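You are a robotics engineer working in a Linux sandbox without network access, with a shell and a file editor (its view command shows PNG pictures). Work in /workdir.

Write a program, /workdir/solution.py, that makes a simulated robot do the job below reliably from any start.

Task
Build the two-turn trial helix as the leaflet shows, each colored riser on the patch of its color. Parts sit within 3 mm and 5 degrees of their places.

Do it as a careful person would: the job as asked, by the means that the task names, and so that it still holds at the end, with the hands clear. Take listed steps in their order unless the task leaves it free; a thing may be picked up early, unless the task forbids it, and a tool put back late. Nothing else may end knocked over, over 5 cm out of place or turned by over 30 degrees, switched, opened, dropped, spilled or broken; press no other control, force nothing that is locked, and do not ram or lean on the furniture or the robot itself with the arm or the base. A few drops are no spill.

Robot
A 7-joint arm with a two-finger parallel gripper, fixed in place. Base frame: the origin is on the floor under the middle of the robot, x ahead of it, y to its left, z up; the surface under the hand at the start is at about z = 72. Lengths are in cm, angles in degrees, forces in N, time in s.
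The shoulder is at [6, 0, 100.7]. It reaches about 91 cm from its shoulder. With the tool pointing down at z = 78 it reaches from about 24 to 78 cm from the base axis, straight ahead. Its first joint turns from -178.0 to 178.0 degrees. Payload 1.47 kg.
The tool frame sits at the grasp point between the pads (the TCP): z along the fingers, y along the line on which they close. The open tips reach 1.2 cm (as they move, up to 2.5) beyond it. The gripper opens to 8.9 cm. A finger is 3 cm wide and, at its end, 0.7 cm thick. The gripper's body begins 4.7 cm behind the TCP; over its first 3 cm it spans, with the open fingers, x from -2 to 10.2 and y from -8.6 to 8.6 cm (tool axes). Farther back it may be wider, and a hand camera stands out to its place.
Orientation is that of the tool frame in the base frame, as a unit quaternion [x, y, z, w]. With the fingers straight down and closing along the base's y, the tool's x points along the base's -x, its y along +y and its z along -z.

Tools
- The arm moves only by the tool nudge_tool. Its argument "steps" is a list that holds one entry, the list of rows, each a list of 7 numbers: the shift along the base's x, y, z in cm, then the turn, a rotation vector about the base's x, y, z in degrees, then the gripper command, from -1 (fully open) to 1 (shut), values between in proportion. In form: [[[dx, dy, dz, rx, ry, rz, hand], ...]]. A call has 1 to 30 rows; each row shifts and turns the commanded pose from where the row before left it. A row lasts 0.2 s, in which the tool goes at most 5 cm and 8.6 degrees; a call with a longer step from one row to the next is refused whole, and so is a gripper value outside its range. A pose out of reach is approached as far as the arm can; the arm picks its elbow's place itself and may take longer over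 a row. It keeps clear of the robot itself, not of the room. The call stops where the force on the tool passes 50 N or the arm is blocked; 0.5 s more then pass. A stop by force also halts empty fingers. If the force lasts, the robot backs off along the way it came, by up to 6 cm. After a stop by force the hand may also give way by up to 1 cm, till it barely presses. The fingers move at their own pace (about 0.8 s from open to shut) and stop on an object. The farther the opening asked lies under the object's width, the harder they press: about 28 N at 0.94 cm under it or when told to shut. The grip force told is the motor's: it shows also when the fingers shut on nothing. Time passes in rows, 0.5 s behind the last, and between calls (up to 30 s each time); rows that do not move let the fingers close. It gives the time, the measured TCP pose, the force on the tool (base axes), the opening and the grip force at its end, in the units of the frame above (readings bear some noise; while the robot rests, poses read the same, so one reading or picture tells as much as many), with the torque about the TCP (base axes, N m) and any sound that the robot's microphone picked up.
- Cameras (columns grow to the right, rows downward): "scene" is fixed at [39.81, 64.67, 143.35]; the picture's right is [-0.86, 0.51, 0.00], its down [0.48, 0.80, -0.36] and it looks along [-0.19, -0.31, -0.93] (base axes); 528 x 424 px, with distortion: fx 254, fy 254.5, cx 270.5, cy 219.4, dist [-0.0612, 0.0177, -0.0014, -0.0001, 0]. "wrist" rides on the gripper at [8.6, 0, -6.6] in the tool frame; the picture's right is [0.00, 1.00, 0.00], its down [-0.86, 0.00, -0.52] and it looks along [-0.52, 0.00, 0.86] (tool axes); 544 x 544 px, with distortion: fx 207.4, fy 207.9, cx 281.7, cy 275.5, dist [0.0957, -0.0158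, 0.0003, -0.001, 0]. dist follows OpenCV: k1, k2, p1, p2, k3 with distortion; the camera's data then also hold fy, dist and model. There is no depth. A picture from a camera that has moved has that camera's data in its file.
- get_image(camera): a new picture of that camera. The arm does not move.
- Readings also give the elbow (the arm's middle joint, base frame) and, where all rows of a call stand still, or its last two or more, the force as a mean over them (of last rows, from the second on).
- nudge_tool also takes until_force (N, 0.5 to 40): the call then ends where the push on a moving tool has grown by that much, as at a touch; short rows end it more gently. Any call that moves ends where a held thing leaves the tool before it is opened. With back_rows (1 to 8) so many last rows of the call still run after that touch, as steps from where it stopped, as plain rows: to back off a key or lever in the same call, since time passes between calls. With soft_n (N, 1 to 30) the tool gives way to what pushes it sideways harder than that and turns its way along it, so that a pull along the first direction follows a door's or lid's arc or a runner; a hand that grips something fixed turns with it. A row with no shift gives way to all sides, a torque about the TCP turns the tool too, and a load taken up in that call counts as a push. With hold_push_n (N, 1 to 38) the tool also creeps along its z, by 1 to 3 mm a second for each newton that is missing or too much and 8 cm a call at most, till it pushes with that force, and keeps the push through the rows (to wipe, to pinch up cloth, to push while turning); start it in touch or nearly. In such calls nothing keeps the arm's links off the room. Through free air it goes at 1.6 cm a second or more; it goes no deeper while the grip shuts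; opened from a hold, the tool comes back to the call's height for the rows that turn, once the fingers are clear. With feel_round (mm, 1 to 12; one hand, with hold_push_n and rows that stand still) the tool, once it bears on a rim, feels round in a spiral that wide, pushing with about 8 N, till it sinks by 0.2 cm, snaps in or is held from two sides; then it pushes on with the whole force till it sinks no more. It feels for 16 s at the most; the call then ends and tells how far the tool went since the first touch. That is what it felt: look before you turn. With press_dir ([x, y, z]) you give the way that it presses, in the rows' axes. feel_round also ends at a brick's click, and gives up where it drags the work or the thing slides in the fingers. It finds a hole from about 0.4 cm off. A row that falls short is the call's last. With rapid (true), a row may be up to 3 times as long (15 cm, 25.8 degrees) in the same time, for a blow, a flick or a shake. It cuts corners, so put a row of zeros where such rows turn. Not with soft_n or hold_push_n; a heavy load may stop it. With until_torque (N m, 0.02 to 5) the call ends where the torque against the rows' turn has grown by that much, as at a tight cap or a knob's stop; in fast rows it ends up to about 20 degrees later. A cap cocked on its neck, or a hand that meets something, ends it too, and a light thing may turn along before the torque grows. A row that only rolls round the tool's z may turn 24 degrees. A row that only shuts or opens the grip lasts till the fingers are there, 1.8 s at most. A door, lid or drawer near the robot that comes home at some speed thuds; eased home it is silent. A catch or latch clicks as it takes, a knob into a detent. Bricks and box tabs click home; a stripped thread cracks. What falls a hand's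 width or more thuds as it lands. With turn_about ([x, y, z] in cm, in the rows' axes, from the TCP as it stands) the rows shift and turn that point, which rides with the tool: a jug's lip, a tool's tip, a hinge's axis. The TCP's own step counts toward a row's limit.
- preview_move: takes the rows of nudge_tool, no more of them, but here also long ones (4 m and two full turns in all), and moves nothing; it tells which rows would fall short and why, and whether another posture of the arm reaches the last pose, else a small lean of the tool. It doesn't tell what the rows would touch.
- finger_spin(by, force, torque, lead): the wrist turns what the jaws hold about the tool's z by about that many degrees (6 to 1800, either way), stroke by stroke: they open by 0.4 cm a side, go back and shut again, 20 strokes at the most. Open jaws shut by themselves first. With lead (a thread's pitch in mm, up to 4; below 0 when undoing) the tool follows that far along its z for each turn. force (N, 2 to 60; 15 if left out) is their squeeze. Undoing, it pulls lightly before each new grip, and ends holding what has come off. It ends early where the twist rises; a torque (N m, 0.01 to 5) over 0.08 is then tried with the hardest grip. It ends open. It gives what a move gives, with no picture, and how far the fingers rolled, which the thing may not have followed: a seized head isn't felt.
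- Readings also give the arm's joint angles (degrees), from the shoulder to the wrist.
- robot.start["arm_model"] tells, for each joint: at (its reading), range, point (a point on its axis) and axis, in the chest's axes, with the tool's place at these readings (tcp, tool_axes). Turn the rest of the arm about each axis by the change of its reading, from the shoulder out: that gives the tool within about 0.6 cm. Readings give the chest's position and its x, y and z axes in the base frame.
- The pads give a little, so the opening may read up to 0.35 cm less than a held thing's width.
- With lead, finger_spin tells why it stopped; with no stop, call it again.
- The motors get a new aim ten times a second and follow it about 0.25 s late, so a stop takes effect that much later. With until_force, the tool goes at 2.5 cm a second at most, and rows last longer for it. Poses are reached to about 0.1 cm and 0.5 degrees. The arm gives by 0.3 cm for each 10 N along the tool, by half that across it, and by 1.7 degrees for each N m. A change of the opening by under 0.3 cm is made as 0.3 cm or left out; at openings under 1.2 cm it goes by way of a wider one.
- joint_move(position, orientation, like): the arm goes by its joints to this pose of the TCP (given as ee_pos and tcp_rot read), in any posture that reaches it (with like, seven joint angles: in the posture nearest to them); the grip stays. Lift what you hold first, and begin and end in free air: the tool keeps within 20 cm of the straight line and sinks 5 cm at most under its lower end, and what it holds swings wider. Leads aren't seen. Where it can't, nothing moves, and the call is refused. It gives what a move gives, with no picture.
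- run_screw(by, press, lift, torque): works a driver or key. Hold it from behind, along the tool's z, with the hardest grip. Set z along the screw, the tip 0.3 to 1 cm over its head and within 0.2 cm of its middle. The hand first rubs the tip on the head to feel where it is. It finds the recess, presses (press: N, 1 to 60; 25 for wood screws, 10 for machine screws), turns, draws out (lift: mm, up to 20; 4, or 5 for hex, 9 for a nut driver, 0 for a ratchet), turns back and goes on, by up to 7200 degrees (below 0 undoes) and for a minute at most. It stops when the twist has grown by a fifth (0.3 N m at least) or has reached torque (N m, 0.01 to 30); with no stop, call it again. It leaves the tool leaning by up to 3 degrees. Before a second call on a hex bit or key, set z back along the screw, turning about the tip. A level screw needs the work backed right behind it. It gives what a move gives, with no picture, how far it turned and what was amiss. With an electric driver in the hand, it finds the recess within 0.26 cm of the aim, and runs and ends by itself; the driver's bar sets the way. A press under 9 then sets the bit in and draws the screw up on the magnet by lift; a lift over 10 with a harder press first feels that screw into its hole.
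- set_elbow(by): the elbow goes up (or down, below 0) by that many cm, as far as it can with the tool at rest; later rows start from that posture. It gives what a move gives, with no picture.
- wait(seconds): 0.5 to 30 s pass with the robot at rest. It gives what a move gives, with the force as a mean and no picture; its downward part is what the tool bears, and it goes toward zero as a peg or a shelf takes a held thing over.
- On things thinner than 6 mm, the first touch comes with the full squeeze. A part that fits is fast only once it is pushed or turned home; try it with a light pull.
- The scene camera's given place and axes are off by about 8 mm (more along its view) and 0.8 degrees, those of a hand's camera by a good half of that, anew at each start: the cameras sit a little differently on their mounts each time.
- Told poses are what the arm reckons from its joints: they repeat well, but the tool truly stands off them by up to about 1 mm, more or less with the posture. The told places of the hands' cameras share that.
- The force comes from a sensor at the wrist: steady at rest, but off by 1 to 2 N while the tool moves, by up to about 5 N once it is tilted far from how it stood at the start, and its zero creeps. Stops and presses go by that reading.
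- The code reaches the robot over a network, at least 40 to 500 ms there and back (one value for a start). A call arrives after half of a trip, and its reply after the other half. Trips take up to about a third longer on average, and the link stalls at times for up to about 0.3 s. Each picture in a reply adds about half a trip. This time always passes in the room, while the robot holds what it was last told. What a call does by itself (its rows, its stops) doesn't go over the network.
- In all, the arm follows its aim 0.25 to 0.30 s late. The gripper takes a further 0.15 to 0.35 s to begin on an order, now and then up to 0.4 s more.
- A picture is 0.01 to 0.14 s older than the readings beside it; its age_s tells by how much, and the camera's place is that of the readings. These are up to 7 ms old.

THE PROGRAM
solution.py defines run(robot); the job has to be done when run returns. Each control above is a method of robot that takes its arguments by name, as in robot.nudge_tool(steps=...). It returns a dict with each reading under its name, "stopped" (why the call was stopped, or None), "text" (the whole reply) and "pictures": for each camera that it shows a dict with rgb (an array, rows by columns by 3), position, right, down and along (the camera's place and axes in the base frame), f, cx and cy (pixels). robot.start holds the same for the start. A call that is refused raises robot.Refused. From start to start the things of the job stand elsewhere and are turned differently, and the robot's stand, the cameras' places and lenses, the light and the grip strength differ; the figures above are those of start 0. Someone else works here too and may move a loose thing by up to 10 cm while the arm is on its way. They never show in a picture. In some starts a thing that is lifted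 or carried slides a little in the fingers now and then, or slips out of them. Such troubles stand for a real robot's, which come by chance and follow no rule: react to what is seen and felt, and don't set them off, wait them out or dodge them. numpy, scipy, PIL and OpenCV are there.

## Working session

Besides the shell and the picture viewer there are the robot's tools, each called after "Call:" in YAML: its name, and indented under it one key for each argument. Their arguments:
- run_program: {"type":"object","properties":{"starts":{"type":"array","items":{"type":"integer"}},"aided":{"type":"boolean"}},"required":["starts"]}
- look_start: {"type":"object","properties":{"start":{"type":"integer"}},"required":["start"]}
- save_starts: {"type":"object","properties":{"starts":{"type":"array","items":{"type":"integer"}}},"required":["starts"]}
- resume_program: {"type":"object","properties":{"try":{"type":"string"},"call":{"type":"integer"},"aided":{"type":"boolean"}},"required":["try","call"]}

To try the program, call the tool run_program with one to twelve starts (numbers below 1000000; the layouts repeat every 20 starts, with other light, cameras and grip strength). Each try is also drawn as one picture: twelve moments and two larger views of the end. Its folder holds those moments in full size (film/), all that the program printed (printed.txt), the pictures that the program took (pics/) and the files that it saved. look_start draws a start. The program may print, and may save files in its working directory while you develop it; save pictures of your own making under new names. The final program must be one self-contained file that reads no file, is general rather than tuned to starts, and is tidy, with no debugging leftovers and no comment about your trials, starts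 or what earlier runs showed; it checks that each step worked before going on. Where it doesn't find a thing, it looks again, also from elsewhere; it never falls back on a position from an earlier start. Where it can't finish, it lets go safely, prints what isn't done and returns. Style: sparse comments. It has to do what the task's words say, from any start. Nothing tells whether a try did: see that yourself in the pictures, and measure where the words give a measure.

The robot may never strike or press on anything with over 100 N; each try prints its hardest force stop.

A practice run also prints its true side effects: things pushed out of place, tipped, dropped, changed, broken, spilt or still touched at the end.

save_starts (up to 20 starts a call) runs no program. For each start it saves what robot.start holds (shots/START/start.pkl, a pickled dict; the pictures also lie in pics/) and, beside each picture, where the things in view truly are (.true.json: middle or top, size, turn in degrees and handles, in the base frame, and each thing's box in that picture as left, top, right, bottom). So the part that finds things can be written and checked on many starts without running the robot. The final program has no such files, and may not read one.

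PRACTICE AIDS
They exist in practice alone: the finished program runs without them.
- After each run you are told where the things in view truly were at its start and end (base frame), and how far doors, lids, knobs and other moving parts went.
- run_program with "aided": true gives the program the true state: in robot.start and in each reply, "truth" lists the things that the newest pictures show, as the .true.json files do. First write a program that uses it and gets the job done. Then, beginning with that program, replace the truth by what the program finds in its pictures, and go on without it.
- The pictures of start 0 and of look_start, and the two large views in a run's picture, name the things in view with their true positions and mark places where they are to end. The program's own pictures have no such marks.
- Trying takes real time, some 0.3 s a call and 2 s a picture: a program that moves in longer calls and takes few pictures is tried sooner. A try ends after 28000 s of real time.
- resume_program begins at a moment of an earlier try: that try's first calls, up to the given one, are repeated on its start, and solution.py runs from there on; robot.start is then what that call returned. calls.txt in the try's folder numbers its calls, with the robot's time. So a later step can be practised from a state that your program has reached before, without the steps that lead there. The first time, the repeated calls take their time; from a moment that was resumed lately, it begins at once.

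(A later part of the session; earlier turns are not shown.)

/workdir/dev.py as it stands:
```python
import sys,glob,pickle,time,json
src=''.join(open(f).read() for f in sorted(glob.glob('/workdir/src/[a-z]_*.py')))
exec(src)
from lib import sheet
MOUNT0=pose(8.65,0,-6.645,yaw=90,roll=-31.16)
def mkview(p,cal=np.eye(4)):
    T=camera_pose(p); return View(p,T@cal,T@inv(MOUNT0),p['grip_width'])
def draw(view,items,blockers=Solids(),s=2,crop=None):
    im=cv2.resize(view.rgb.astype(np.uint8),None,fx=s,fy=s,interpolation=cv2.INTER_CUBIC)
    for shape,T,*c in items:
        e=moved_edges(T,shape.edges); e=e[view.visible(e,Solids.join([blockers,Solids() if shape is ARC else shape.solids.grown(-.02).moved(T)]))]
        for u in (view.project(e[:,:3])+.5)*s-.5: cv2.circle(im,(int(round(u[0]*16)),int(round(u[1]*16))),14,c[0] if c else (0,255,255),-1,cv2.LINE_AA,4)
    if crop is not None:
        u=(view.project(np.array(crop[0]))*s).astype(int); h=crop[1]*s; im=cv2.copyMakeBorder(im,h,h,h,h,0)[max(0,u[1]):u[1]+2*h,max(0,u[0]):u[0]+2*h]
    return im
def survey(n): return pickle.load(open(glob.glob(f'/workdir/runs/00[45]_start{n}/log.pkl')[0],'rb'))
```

```bash
cd /workdir && cat src/c_arm.py src/d_holds.py
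```

```text
# ---------------------------------------------------------------- the arm

SHOULDER = np.array([6.0, 0.0, 100.7])
LONGEST_STRETCH, LEAST_DISTANCE = 63.6, 21.0
CAMERA_MOUNT = pose(8.65, 0, -6.645, yaw=90, roll=-31.15)
SPIRAL = np.array([(0.06 + 0.007 * n) * (n > 0) * pose(yaw=30 * n)[:2, 0] for n in range(55)])


class Setback(Exception):
    """A step didn't go as meant and has to be tried again."""


class Impasse(Exception):
    """The job can't be finished."""


def to_wrist(tool):
    return tool[..., :3, 3] - 24.7 * tool[..., :3, 2] - SHOULDER


def stretch(tool):
    """The distance from the shoulder to the wrist joint that a tool pose needs."""
    line, axis = to_wrist(tool), tool[..., :3, 2]
    return np.hypot(np.linalg.norm(np.cross(line, axis), axis=-1) - 7.6, (line * axis).sum(-1))


def azimuth(tool):
    line = to_wrist(tool)
    return np.degrees(np.arctan2(line[..., 1], line[..., 0]))


def wrist_roll(tool):
    return wrap(azimuth(tool) - heading(tool @ DOWN) - 180)


def distance_out(tool):
    return np.linalg.norm(to_wrist(tool)[..., :2], axis=-1)


def within_reach(tool, least=LEAST_DISTANCE):
    outward = unit(to_wrist(tool) * (1, 1, 0))
    tool = pose(*outward * max(0.0, least - distance_out(tool))) @ tool
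    while stretch(tool) > LONGEST_STRETCH + 0.3 and distance_out(tool) > least:
        tool = pose(*-0.2 * outward) @ tool
    return tool


def above(tool, body, obstacles, margin):
    """The tool pose, raised until the points that ride on it are over the obstacles."""
    points = carry(tool, body)
    return raised(tool, max(0.0, (obstacles.near(tool[:3, 3], 22).tops(points) - points[:, 2]).max() + margin))


def backed(tool, distance):
    """The tool drawn back along the steepest line that keeps the pads in their planes."""
    return pose(*distance * unit(UP - tool[2, 1] * tool[:3, 1])) @ tool


def blend(A, B, share):
    T = twist([0, 0, 0, *turn_between(A, B) * share]) @ A
    T[:3, 3] = A[:3, 3] + share * (B[:3, 3] - A[:3, 3])
    return T


def eased(distance, angle):
    """The shares of a move that its rows reach, with a soft start and end."""
    shares = np.linspace(0, 1, int(max(distance / 3.0, angle / 5.5)) + 3)[1:]
    return shares * shares * (3 - 2 * shares)


def straight(A, B):
    return [blend(A, B, s) for s in eased(gap(A, B), np.linalg.norm(turn_between(A, B)))]


class Arm:
    """Moves the tool. `at` is its pose as the last picture told it, with the moves since then added."""

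    def __init__(self, robot):
        self.robot, self.asked, self.gripped, self.room = robot, FULL_OPENING, None, None
        self.bias, self.mount_error = np.eye(4), np.eye(4)
        self.note(robot.start)
        mount = inv(self.at) @ camera_pose(robot.start["pictures"]["wrist"])
        self.mount = CAMERA_MOUNT if close(mount, CAMERA_MOUNT, 0.25, 0.6) else mount

    def note(self, reply):
        self.reading = pose(*reply["ee_pos"])
        self.reading[:3, :3] = Rotation.from_quat(reply["tcp_rot"]).as_matrix()
        self.at = self.bias @ self.reading
        self.opening, self.joints = reply["grip_width"], reply["joint angles"]
        if self.gripped and self.opening < self.gripped - 0.6:
            self.gripped = None
            raise Setback("the part has slipped out of the fingers")

    def view_of(self, picture):
        told = camera_pose(picture)
        self.at = told @ inv(self.mount)
        self.bias = pose(*(self.at - self.reading)[:3, 3])
        return View(picture, told @ self.mount_error, self.at, self.opening)

    def look(self):
        return self.view_of(self.robot.get_image(camera="wrist")["pictures"]["wrist"])

    def follow(self, poses, **options):
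        """Runs through the poses with the present grip; False if the robot stopped or fell short."""
        hand, rows = float(np.clip(1 - 2 * self.asked / FULL_OPENING, -1, 1)), []
        for A, B in itertools.pairwise([self.at, *poses]):
            turn = turn_between(A, B)
            pieces = int(max(gap(A, B) / 4.9, np.linalg.norm(turn) / 8.5)) + 1
            rows += [[*map(float, np.r_[B[:3, 3] - A[:3, 3], turn] / pieces), hand]] * pieces
        for first in range(0, len(rows), 30):
            reply = self.robot.nudge_tool(steps=[rows[first:first + 30]], **options)
            self.note(reply)
            if reply["stopped"] or "out of reach" in reply["text"]:
                return False
        if close(self.at, poses[-1], 0.4, 1.5) and "hold_push_n" not in options:
            self.at = poses[-1]
        return True

    def glide(self, poses):
        if not self.follow(poses) and not close(self.at, poses[-1], 0.4, 1.5):
            raise Setback("the arm did not get to its aim")

    def move(self, target):
        if not close(self.at, target, 0.01, 0.05):
            self.glide(straight(self.at, target))

    def back_off(self):
        self.follow(straight(self.at, within_reach(backed(self.at, 4))))

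    def straighten(self):
        """Brings the elbow back over the arm's line; it drifts sideways as the tool travels."""
        if abs(self.joints[2]) > 15:
            bend = self.joints[3]
            stoop = 86 - np.degrees(np.arctan2(to_wrist(self.at)[2], distance_out(self.at))) - bend / 2
            like = np.array([azimuth(self.at), stoop, 0, bend, 0, 180 - stoop - bend, self.roll()])
            sag = (np.abs(like - self.joints).max() / 24) ** 2
            if sag > 1.2:
                self.follow(straight(self.at, within_reach(raised(self.at, min(sag, 8)))))
            position, orientation = self.reading[:3, 3], Rotation.from_matrix(self.reading[:3, :3]).as_quat()
            for stage in np.linspace(self.joints, like, int(np.abs(like - self.joints).max() / 40) + 2)[1:]:
                with contextlib.suppress(self.robot.Refused):
                    self.note(self.robot.joint_move(position=position.tolist(), orientation=orientation.tolist(),
                                                    like=stage.tolist()))

    def unwind(self):
        """Gets out of a twisted posture by way of a plain pose high over the table."""
        if abs(self.joints[2]) > 45:
            plain = pose(*SHOULDER, azimuth(self.at)) @ pose(45, yaw=180 - np.clip(self.roll(), -90, 90)) @ DOWN
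            self.follow(straight(self.at, within_reach(raised(self.at, max(0.0, plain[2, 3] - self.at[2, 3])))))
            self.follow(list(itertools.chain(*self.swing(plain))))
            self.straighten()

    def roll(self):
        return self.joints[6] + wrap(wrist_roll(self.at) - self.joints[6])

    def feel(self, target, step, force):
        """Goes toward the target in short rows; False if it met something first."""
        count = int(gap(self.at, target) / step) + 1
        return self.follow([blend(self.at, target, (i + 1) / count) for i in range(count)], until_force=force)

    def feel_round(self, level):
        """Presses lightly and slides round in a small spiral until the tool has sunk to the level."""
        def press(shifts):
            self.follow([pose(*shift) @ self.at for shift in shifts], hold_push_n=5, press_dir=[0, 0, -1])

        for first in range(0, len(SPIRAL) - 1, 3):
            before = self.at[2, 3]
            if before < level:
                return
            press(SPIRAL[first + 1:first + 4] - SPIRAL[first])
            if level < self.at[2, 3] < before - 0.15:
                press(np.zeros((5, 2)))

    def grip(self, opening):
        self.asked, self.gripped = opening, None
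        self.follow([self.at] * 2)

    def swing(self, target):
        """Legs of poses from here to the target that turn the wrist the way its range allows."""
        rolls = [r for r in wrist_roll(target) + np.array([-360, 0, 360]) if abs(r) < 184]
        sweep = wrap(azimuth(target) - azimuth(self.at))
        turn = sweep + self.roll() - min(rolls, key=lambda r: abs(r - self.roll()))
        rest = inv(self.at) @ target
        spin = np.degrees(np.arctan2(rest[1, 0] - rest[0, 1], rest[0, 0] + rest[1, 1]))
        spin = wrap(spin + turn) - turn
        unspun, count = target @ pose(yaw=-spin), int(abs(sweep) / 40) + 1
        shares = eased(gap(self.at, target) / count, np.hypot(spin, lean(rest)) / count)
        return [[blend(self.at, unspun, s) @ pose(yaw=spin * s) for s in (leg + shares) / count] for leg in range(count)]

    def off_walls(self, tool, body):
        """The tool pose, shifted until the wrist and the points that ride on it are within the bench's ends."""
        if self.room is None:
            return tool
        ys = carry(inv(self.room) @ tool, np.vstack([body, WRIST_POINTS]))[:, 1]
        shift = max(0.0, -WALL_DISTANCE - ys.min()) - max(0.0, ys.max() - WALL_DISTANCE)
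        return pose(*shift * self.room[:3, 1]) @ tool

    def travel(self, target, obstacles, load=Solids(), descend=True):
        """Goes to the target over everything on the way. A load, given in the tool's frame, is kept low."""
        body = Solids.join([hand_solids(self.opening), CAMERA_SOLIDS, load]).skin(2.0)
        least = min(30.0, distance_out(self.at), distance_out(target))
        legs = [[within_reach(self.off_walls(T, body), least) for T in leg] for leg in self.swing(target)]
        path = [self.at, *itertools.chain(*legs)]
        steps = [np.linalg.norm(carry(A, body) - carry(B, body), axis=1).max() for A, B in itertools.pairwise(path)]
        slope, margins = 0.0, np.full(len(path), 3.5)
        if len(load.frames):
            slope, margins = 0.6, np.minimum(margins, 0.6 + np.maximum([0, *steps], [*steps, 0]))
        clear = np.array([above(T, body, obstacles.widened(m), 2)[:3, 3] for T, m in zip(path, margins)])

        def lifted(T):
            height = (clear[:, 2] - slope * np.maximum(0, np.linalg.norm(clear[:, :2] - T[:2, 3], axis=1) - 1)).max()
            return within_reach(raised(T, height - T[2, 3]), least)

        self.move(lifted(self.at))
        for leg in legs:
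            self.straighten()
            self.glide([lifted(T) for T in leg])
        if descend:
            self.straighten()
            self.move(target)


# ---------------------------------------------------------------- ways to hold a part and to move it

PLAYS = [(0, 1.1), (0.2, 0.56)]
TILTS = range(-48, 49, 8)
PAD = np.array([(x, 0, -z) for x in np.linspace(-1.35, 1.35, 10) for z in np.arange(0.15, 2.4, 0.3)])

# The ways that a part can lie, each with a cost for how far that is from upright.
ATTITUDES = [(0, pose()), (14, pose(roll=90)), (14, pose(roll=-90)), (18, pose(pitch=90)), (18, pose(pitch=-90)),
             (30, pose(roll=180))]


class Move:
    """A hold, and where it brings the part: let go at `target`, the part comes to lie at `rest`."""

    def __init__(self, cost, tool, width, target, rest=None):
        self.cost, self.tool, self.width, self.target, self.rest = cost, tool, width, target, rest


def tipped(flip, slant, tilt, depth):
    """The fingertips' pose in a frame on a part's face, in which z leaves the face and the pads close along y."""
    beyond = depth - 0.25 + 2.05 * np.sin(np.radians(abs(slant)))
    return pose(z=-0.25, yaw=flip) @ DOWN @ pose(roll=slant) @ pose(pitch=tilt) @ pose(z=beyond)


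def arc_holds():
    """Holds across an arc's deck, down to a pinch with the pads' corners over a rail."""
    for flip, tilt in itertools.product((0, 180), TILTS):
        corner = 0.25 + (0.6 - 1.5 * np.sin(np.radians(abs(tilt)))) / np.cos(np.radians(tilt))
        for shallow, depth in [(0, 1.2), (0.4, 0.9), (1.8, 0.6)] + [(2.2, corner)] * (abs(tilt) > 10):
            pad = carry(tipped(flip, 0, tilt, depth), PAD)
            centred = pose(x=-pad[np.abs(pad[:, 2] + 0.25) < 0.3, 0].mean())
            for slant in (0, -7, 7, -14, 14):
                tips = centred @ tipped(flip, slant, tilt, depth)
                for angle in range(-40, 41, 5):
                    spot = pose(*on_arc(RADIUS - 0.05, angle), yaw=angle + 90)
                    yield shallow + abs(slant) / 7 + abs(angle) / 10, spot @ tips, 4.1


def block_holds(shape):
    """Holds from all six sides of a riser, an arch or a block, where both pads bear well."""
    depths = [(0, 1.05), (0.4, 0.8), (1.5, 0.55)] if shape.size < 3 else [(0, 1.8), (0.3, 1.3), (0.6, 0.9)]
    ways = [(shallow, tipped(flip, 0, tilt, depth)) for flip in (0, 180) for tilt in TILTS for shallow, depth in depths]
    pads = np.array([carry(tips, PAD) for _, tips in ways]).reshape(-1, 3)
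    for (_, face), quarter in itertools.product(ATTITUDES, (0, 90)):
        frame = pose(z=shape.half[2]) @ face @ pose(yaw=quarter)
        along, across, out = np.abs(shape.half @ frame[:3, :3])
        spans = [(2.5 * (across > 3), 0, 2 * across)] + [(3, -3, 1.3), (3, 3, 1.3)] * bool(shape is ARCH and across > 3)
        for x in np.linspace(-1, 1, 7) * max(along - 0.6, min(along + 0.35, 2.0)):
            for cost, y, width in spans:
                spot = frame @ pose(x, y, out)
                bearing = [shape.solids.distances(carry(spot, pads + (0, side * (width / 2 - 0.2), 0))) < 0
                           for side in (-1, 1)]
                for (shallow, tips), area in zip(ways, 0.09 * np.reshape(bearing, (2, len(ways), -1)).sum(2).min(0)):
                    if area > 0.5:
                        yield cost + shallow + abs(x) / min(along, 2) + 2 * max(0, 1.2 - area), spot @ tips, width


@functools.cache
def holds(shape):
    """All holds of a shape as costs, tool poses in its frame and widths; the plainer ones cost less."""
    costs, tips, widths = zip(*(arc_holds() if shape is ARC else block_holds(shape)))
    tools = np.array(tips)
    tools[:, :3, 3] -= tip_reach(widths)[:, None] * tools[:, :3, 2]
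    return np.array(costs), tools, widths


def doubt(part, move):
    """Makes the holds that are like one that failed dearer."""
    tools = holds(part.shape)[1]
    offsets = ((tools - move.tool)[:, :3] ** 2).sum(1)
    part.doubts = part.doubts + 3 * np.exp(-offsets @ (3, 3, 3, 0.2)) + 1.5 * np.exp(-offsets @ (0, 0, 3, 0.1))


@functools.cache
def hand_points(width, play):
    hand = hand_solids(width + play).moved(pose(z=tip_reach(width) - tip_reach(width + play)))
    tips = np.arange(len(hand.frames)) < 4
    return hand.only(tips).skin(0.55), Solids.join([hand.only(~tips), CAMERA_SOLIDS]).skin(1.1)


def lean_cost(angle):
    return np.where(angle < 57, angle / 30 + (angle / 34) ** 2, np.inf)


def strain(tools):
    """The cost of tool poses for the arm, infinite out of reach."""
    reach, roll = np.maximum(stretch(tools), stretch(raised(tools, 4))), np.abs(wrist_roll(tools))
    angle = lean(tools @ DOWN)
    cost = lean_cost(angle) + np.maximum(0, reach - 62) * 0.7 + np.maximum(0, roll + angle / 3 - 150) * 0.08
    cost += np.maximum(0, LEAST_DISTANCE + 5 - distance_out(tools)) * 0.2 + roll * 0.001
    return np.where((reach > LONGEST_STRETCH) | (distance_out(tools) < LEAST_DISTANCE), np.inf, cost)


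def crowding(tool, width, obstacles):
    """The cost of the room that the opened hand has there, infinite with none, and the opening for it."""
    wrist = carry(tool, WRIST_POINTS)
    if obstacles.near(wrist.mean(0), 13).clearance(wrist) < 0:
        return np.inf, width + PLAYS[0][1]
    obstacles, choices = obstacles.near(tool[:3, 3], 16), []
    for cost, play in PLAYS:
        tips, body = (carry(tool, points) for points in hand_points(width, play))
        room = obstacles.near(tips.mean(0), 7).clearance(tips)
        if room > 0.08:
            room = min(room, obstacles.clearance(body) - 0.1)
        if room > 0.08 and obstacles.hide(backed(tool, 300)[:3, 3], np.vstack([tips, body])[::3]).any():
            room = 0
        choices.append((np.inf if room <= 0.08 else cost + 30 * max(0.0, 0.45 - room) ** 2, width + play))
        if room > 0.4:
            break
    return min(choices)


def taking_costs(part):
    costs, tools, _ = holds(part.shape)
    return costs + part.doubts + strain(part.at @ tools)


def moving_costs(part, goal):
    """What each hold costs the arm where the part is and at its goal, for each turn of the part there."""
    tools = holds(part.shape)[1]
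    return taking_costs(part) + np.array([strain(goal @ turn @ tools) for turn in part.shape.turns])


def room_at(part, obstacles):
    """A function that tells the crowding of each hold at the part."""
    _, tools, widths = holds(part.shape)
    around = Solids.join([obstacles.near(part.middle, 36), part.solids])
    return functools.cache(lambda h: crowding(part.at @ tools[h], widths[h], around)[0])


def direct_move(part, goal, obstacles):
    """The best move that takes a part straight to a goal, or None."""
    _, tools, widths = holds(part.shape)
    costs, room, chosen = moving_costs(part, goal), room_at(part, obstacles), None
    for t, h in zip(*np.unravel_index(np.argsort(costs, axis=None), costs.shape)):
        limit, target = chosen.cost if chosen else np.inf, goal @ part.shape.turns[t]
        if costs[t, h] >= limit:
            break
        if costs[t, h] + room(h) < limit:
            cost = costs[t, h] + room(h) + crowding(target @ tools[h], widths[h], obstacles)[0]
            if cost < limit:
                chosen = Move(cost, tools[h], widths[h], target)
    return chosen


def letting_go(shape, attitude, tool, width, slack):
    """The pose in which to let a part go so that it tips by `slack` into an attitude, and how far it falls."""
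    axis = unit(np.cross((attitude @ tool)[:3, 2], UNDER))
    released = shape.grounded(twist([0, 0, 0, *axis * slack]) @ attitude)
    fall = max(0.0, 0.5 - carry(released @ tool, np.vstack(hand_points(width, PLAYS[0][1])))[:, 2].min())
    return raised(released, fall), fall


def stopover(part, rests, obstacles):
    """The best move that sets a part down, nearer to upright if it can, or None."""
    shape = part.shape
    _, tools, widths = holds(shape)
    taking, room, options, chosen = taking_costs(part), room_at(part, obstacles), [], None
    for number, (penalty, attitude, _, prices) in enumerate(rests):
        half, angles = np.abs(attitude[:3, :3] @ shape.half), lean(attitude @ tools @ DOWN)
        steadiness = 0 if shape is ARC else np.degrees(np.arctan2(half[:2].min(), half[2]))
        for slack in (s for s in (0, 12, 22) if s <= 0.6 * steadiness):
            costs = taking + penalty + (slack / 15) ** 2
            bounds = costs + lean_cost(np.abs(angles - slack)) + prices.min()
            options += [(bounds[h], costs[h], h, slack, number) for h in np.flatnonzero(np.isfinite(bounds))]
    for bound, cost, h, slack, number in sorted(options):
        _, attitude, places, prices = rests[number]
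        limit = chosen.cost - 0.7 if chosen else np.inf
        if bound >= limit:
            break
        if bound + room(h) >= limit:
            continue
        released, fall = letting_go(shape, attitude, tools[h], widths[h], slack)
        costs = cost + room(h) + 2 * fall + prices + strain(places @ released @ tools[h])
        for k in np.argsort(costs)[:8] if fall < 1.2 else ():
            if costs[k] < limit:
                total = costs[k] + crowding(places[k] @ released @ tools[h], widths[h], obstacles)[0]
                if total < limit:
                    limit = total
                    chosen = Move(total, tools[h], widths[h], places[k] @ released, places[k] @ attitude)
    return chosen
```

```bash
cd /workdir && cat dbg.py torture.py an.py t_a.py; ls runs
```

```text
# ================= dev only
import pickle as _pk, time as _tm, traceback as _tb
_LOG=[]; _SN=[]; _ST={'calls':0,'t':0,'t0':_tm.time()}
def _log(*a): _LOG.append(f"[{_ST['calls']:3d} {_ST['t']:5.0f}s] "+' '.join(str(x) for x in a))
def _f(v,n=2): return '('+' '.join(f'{x:.{n}f}' for x in np.ravel(v))+')'
def _d(A,B):
    D=inv(A)@B; return _f(D[:3,3])+_f(Rotation.from_matrix(D[:3,:3]).as_rotvec(degrees=True),1)
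class _Timeout(Exception): pass
_LIMIT=[2700]
def _nudge(r,k): return r.nudge_tool(**k)
class _Spy:
    def __init__(s,r): s.r=r; s.start=r.start; s.Refused=r.Refused
    def nudge_tool(s,**k):
        r=_nudge(s.r,k); _ST['calls']+=1; _ST['t']=r.get('time',0)
        if r['stopped'] or 'hold_push_n' in k or 'heard' in r['text'] or 'sound' in r['text']:
            _log('   nudge',len(k['steps'][0]),'F',_f(r['ft_force'],1),'w',r['grip_width'],'z',r['ee_pos'][2],(r['stopped'] or '').replace('the force on the tool changed by as much as was asked','touch').split('; the comm')[0][:110],r.get('sound',''))
        _SN.append(('nudge',_ST['calls'],k,{a:b for a,b in r.items() if a!='pictures'}))
        return r
    def get_image(s,**k):
        if _tm.time()-_ST['t0']>_LIMIT[0]: raise _Timeout()
        r=s.r.get_image(**k); _ST['calls']+=1
        b=_ST['b']
        _SN.append(('look',_ST['calls'],dict(cam=k['camera'],truth=r.get('truth'),board=b.bench.board,table=b.bench.table,slots=list(b.bench.slots),parts=[(p.shape.name,p.at,p.step,p is b.held) for p in b.bench.parts],in_hand=b.in_hand,mount=b.arm.mount,err=b.arm.mount_error,opening=b.arm.opening)))
        return r
    def __getattr__(s,n):
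        f=getattr(s.r,n)
        def g(**k):
            r=f(**k); _ST['calls']+=1; _SN.append((n,_ST['calls'],k,{a:b for a,b in r.items() if a!='pictures'}))
            if r['stopped']: _log('   ',n,r['stopped'])
            return r
        return g
def _wrap(owner,name,after=None,before=None):
    f=getattr(owner,name) if not isinstance(owner,dict) else owner[name]
    def g(*a,**k):
        c=before(*a,**k) if before else None
        try: r=f(*a,**k)
        except Setback as e:
            if not hasattr(e,'seen'): e.seen=1; _log('!!!',name,e)
            raise
        if after: after(r,c,*a,**k)
        return r
    if isinstance(owner,dict): owner[name]=g
    else: setattr(owner,name,g)
_G=globals()
def _tb_(s,T): return _f(carry(inv(s.table),T[:3,3] if T.ndim==2 else T),1)
_wrap(Builder,'__init__',lambda r,c,s,*a:_ST.update(b=s))
_wrap(Builder,'advance',None,lambda s,n:_log('=== step',n,STEPS[n][0].name))
_wrap(Bench,'calibrate',lambda r,c,s,*a:_log('calibrate',r,_d(np.eye(4),s.arm.mount_error),'board',_f(s.board[:3,3]) if r else ''))
_wrap(Bench,'survey',lambda r,c,s,*a:_log('survey: missing',[x.name for x in SHAPES if s.missing(x)],'slots',len(s.slots)))
_wrap(Bench,'review',lambda r,c,s,*a:r and _log('  review gone',[(p.shape.name,p.step,_tb_(s,p.at)) for p in r]))
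_wrap(Bench,'fit_board',lambda r,c,*a,**k:_ST.update(fb=r))
_wrap(Bench,'align',lambda r,c,s,v,p:_log('  align',r,'%.2f'%_ST['fb'].score,_f(carry(s.board@inv(c),p)-p),'%.2f'%(wrap(heading(s.board)-heading(c)))),lambda s,*a:s.board)
_wrap(_G,'settle',lambda r,c,*a,**k:_ST.update(settle=r))
_wrap(_G,'best_attitude',lambda r,c,shape,*a:_log('  RECOGNISE',shape.name,'%.2f/%d'%(r.score,r.count),_tb_(_ST['b'].bench,r.at@shape.centre),'up',_f(r.at[2,:3])))
_wrap(Builder,'inspect',lambda r,c,s,part,t:_log('  inspect %.2f'%_ST['settle'].score,_d(c,part.at),'lean %.1f'%lean(part.at),'at',_tb_(s.bench,part.at)),lambda s,part,t:part.at)
_wrap(Builder,'pick',None,lambda s,part,m:_log('  hold',part.shape.name[:6],'%.1f'%m.cost,_f(carry(m.tool,(0,0,tip_reach(m.width))),1),'leans %.0f %.0f'%(lean(part.at@m.tool@DOWN),lean(m.target@m.tool@DOWN)),'w %.1f'%m.width,'' if m.rest is None else 'PARK '+_tb_(s.bench,m.rest)+' lean %.0f -> %.0f'%(lean(m.target),lean(m.rest))))
_wrap(Builder,'pick',lambda r,c,s,*a:_log('  picked w',s.arm.opening))
_wrap(_G,'track_in_hand',lambda r,c,shape,g,v:_log('  in hand %.2f/%d'%(r.score,r.count),_d(g,r.at)))
_wrap(Builder,'seat_of',lambda r,c,s,shape,home,v:_log('  seat vs nominal',_d(s.bench.board@home,r),'| part vs seat',_d(r,s.held.at) if s.held else ''))
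_wrap(Builder,'insert',lambda r,c,s,*a:_log('  inserted',_d(r,s.arm.at@s.in_hand)))
def _conf(r,c,s,part,n,seat): _log('  confirm',_d(s.bench.board@part.home,_ST['last'].at),'%.2f/%d'%(_ST['last'].score,_ST['last'].count))
_wrap(_G,'track',lambda r,c,*a,**k:_ST.update(last=r))
_wrap(Builder,'confirm',_conf)
_wrap(Builder,'set_down',None,lambda s,t:_log('  set down'))
_wrap(Bench,'search',None,lambda s,p:_log('  search',_tb_(s,p)))
_wrap(Bench,'relocate',None,lambda s:_log('  relocate'))
for _n in ('hover','see_held','choices','release','recover'): _wrap(Builder,_n)
_run=run
def run(robot):
    try: _run(_Spy(robot))
    except Exception: _log(_tb.format_exc()); print(_tb.format_exc()[-600:])
    finally:
        b=_ST.get('b'); _log('open',b and b.bench.open_steps(),'real',round(_tm.time()-_ST['t0']),'cpu',round(_tm.process_time()))
        open('dbg.txt','w').write('\n'.join(_LOG)+'\n'); _pk.dump(_SN,open('dbg.pkl','wb'))

_DROPS={}
def _nudge(r,k):
    b=_ST['b']; rows=k['steps'][0]
    if b.held and b.arm.gripped and len(k)==1:
        n=min(b.bench.open_steps()); rng=np.random.default_rng(int(abs(b.bench.table[0,3])*1000)*100+n+SEED)
        name=b.held.shape.name; p={'ro':.18,'ar':.22,'fe':.4,'tr':.4}.get(name[:2],.12); go=rng.random()<p; after=rng.uniform(2,40)
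        if go and _DROPS.get(n,0)>=0:
            for i,row in enumerate(rows):
                _DROPS[n]=_DROPS.get(n,0)+np.linalg.norm(row[:3])
                if _DROPS[n]>after:
                    _DROPS[n]=-1; h=row[6]; o=max(-1,1-2*(b.width+1.5)/FULL_OPENING)
                    tail=[x[:6]+[o] for x in rows[i:i+3]]
                    r.nudge_tool(steps=[(rows[:i]+tail+[[0]*6+[o]]*2)[:30]]); _ST['calls']+=2
                    _log('DROP',n,name)
                    r.nudge_tool(steps=[[[0,0,2.5,0,0,0,o]]*(1 if after>5 else 2)])
                    return r.nudge_tool(steps=[[[0]*6+[h]]*2])
    return r.nudge_tool(**k)
SEED=1
from dev import *
from lib import load
import os
def rundir(r): return glob.glob(f'/workdir/runs/{r}*')[0]
def snaps(r): return pickle.load(open(rundir(r)+'/dbg.pkl','rb'))
def pic(r,c,S=None):
    S=S or snaps(r); k=[x[1] for x in S if x[0]=='look'].index(c)
    fs=sorted((f for f in glob.glob(rundir(r)+'/pics/*.png') if '/000_' not in f),key=lambda f:int(os.path.basename(f).split('_')[0]))
    return load(fs[k])
SH={s.name:s for s,_ in STEPS}
def viewat(r,c,S=None):
    S=S or snaps(r); s=[x for x in S if x[0]=='look' and x[1]==c][0][2]; p=pic(r,c,S); T=camera_pose(p)
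    return View(p,T@s['err'],T@inv(s['mount']),s['opening']),s
def f(v,n=2): return '('+' '.join(f'{x:.{n}f}' for x in np.ravel(v))+')'
def dd(A,B):
    D=inv(A)@B; return f(D[:3,3])+f(Rotation.from_matrix(D[:3,:3]).as_rotvec(degrees=True),1)
from an import *
r='022_start96'; S=snaps(r); ims=[]
for c in (223+2,248,251,254,257,260,263,280,282,305,331,358,375,378,381,384,387,390):
    v,s=viewat(r,c,S); P=[Part(SH[n],at) for n,at,_,_ in s['parts']]; g=[p for p in P if p.shape.name.startswith('green')][0]
    o=Solids.join([q.solids for q in P if q is not g])
    a=track(g.shape,g.at,[v],o,(0.15,0.15,0.05,0.7,0.7,1.5),8); b=settle(g.shape,g.at,[v],o)
    print(c,'%.2f/%d'%(a.score,a.count),dd(g.at,a.at),'| %.2f'%b.score,dd(g.at,b.at))
    ims.append(draw(v,[(g.shape,g.at)],o,s=3,crop=(g.middle,70)))
sheet([i for i in ims if i.shape[:2]==(420,420)][:12],'v/a.png',4,400)
002_start0
003_start0
004_start0
004_start1
004_start2
004_start3
004_start4
004_start5
004_start6
004_start7
004_start8
004_start9
005_start10
005_start11
005_start12
005_start13
005_start14
005_start15
005_start16
005_start17
005_start18
005_start19
006_start0
007_start0
008_start0
009_start0
010_start0
011_start0
012_start0
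012_start1
012_start2
013_start0
013_start1
013_start2
014_start0
014_start14
014_start3
014_start9
015_start23
015_start24
015_start25
015_start26
015_start27
015_start28
015_start29
015_start30
015_start31
015_start36
016_start32
016_start33
016_start34
016_start35
016_start37
016_start38
016_start39
016_start40
016_start41
016_start42
016_start45
016_start51
017_start39
018_start39
019_start43
019_start44
019_start47
019_start49
019_start50
019_start52
019_start53
019_start56
019_start59
019_start60
019_start62
019_start71
020_start60
021_start46
021_start48
021_start54
021_start55
021_start57
021_start58
021_start61
021_start64
021_start65
021_start67
021_start79
021_start80
022_start81
022_start82
022_start83
022_start84
022_start85
022_start86
022_start88
022_start89
022_start90
022_start92
022_start93
022_start96
```

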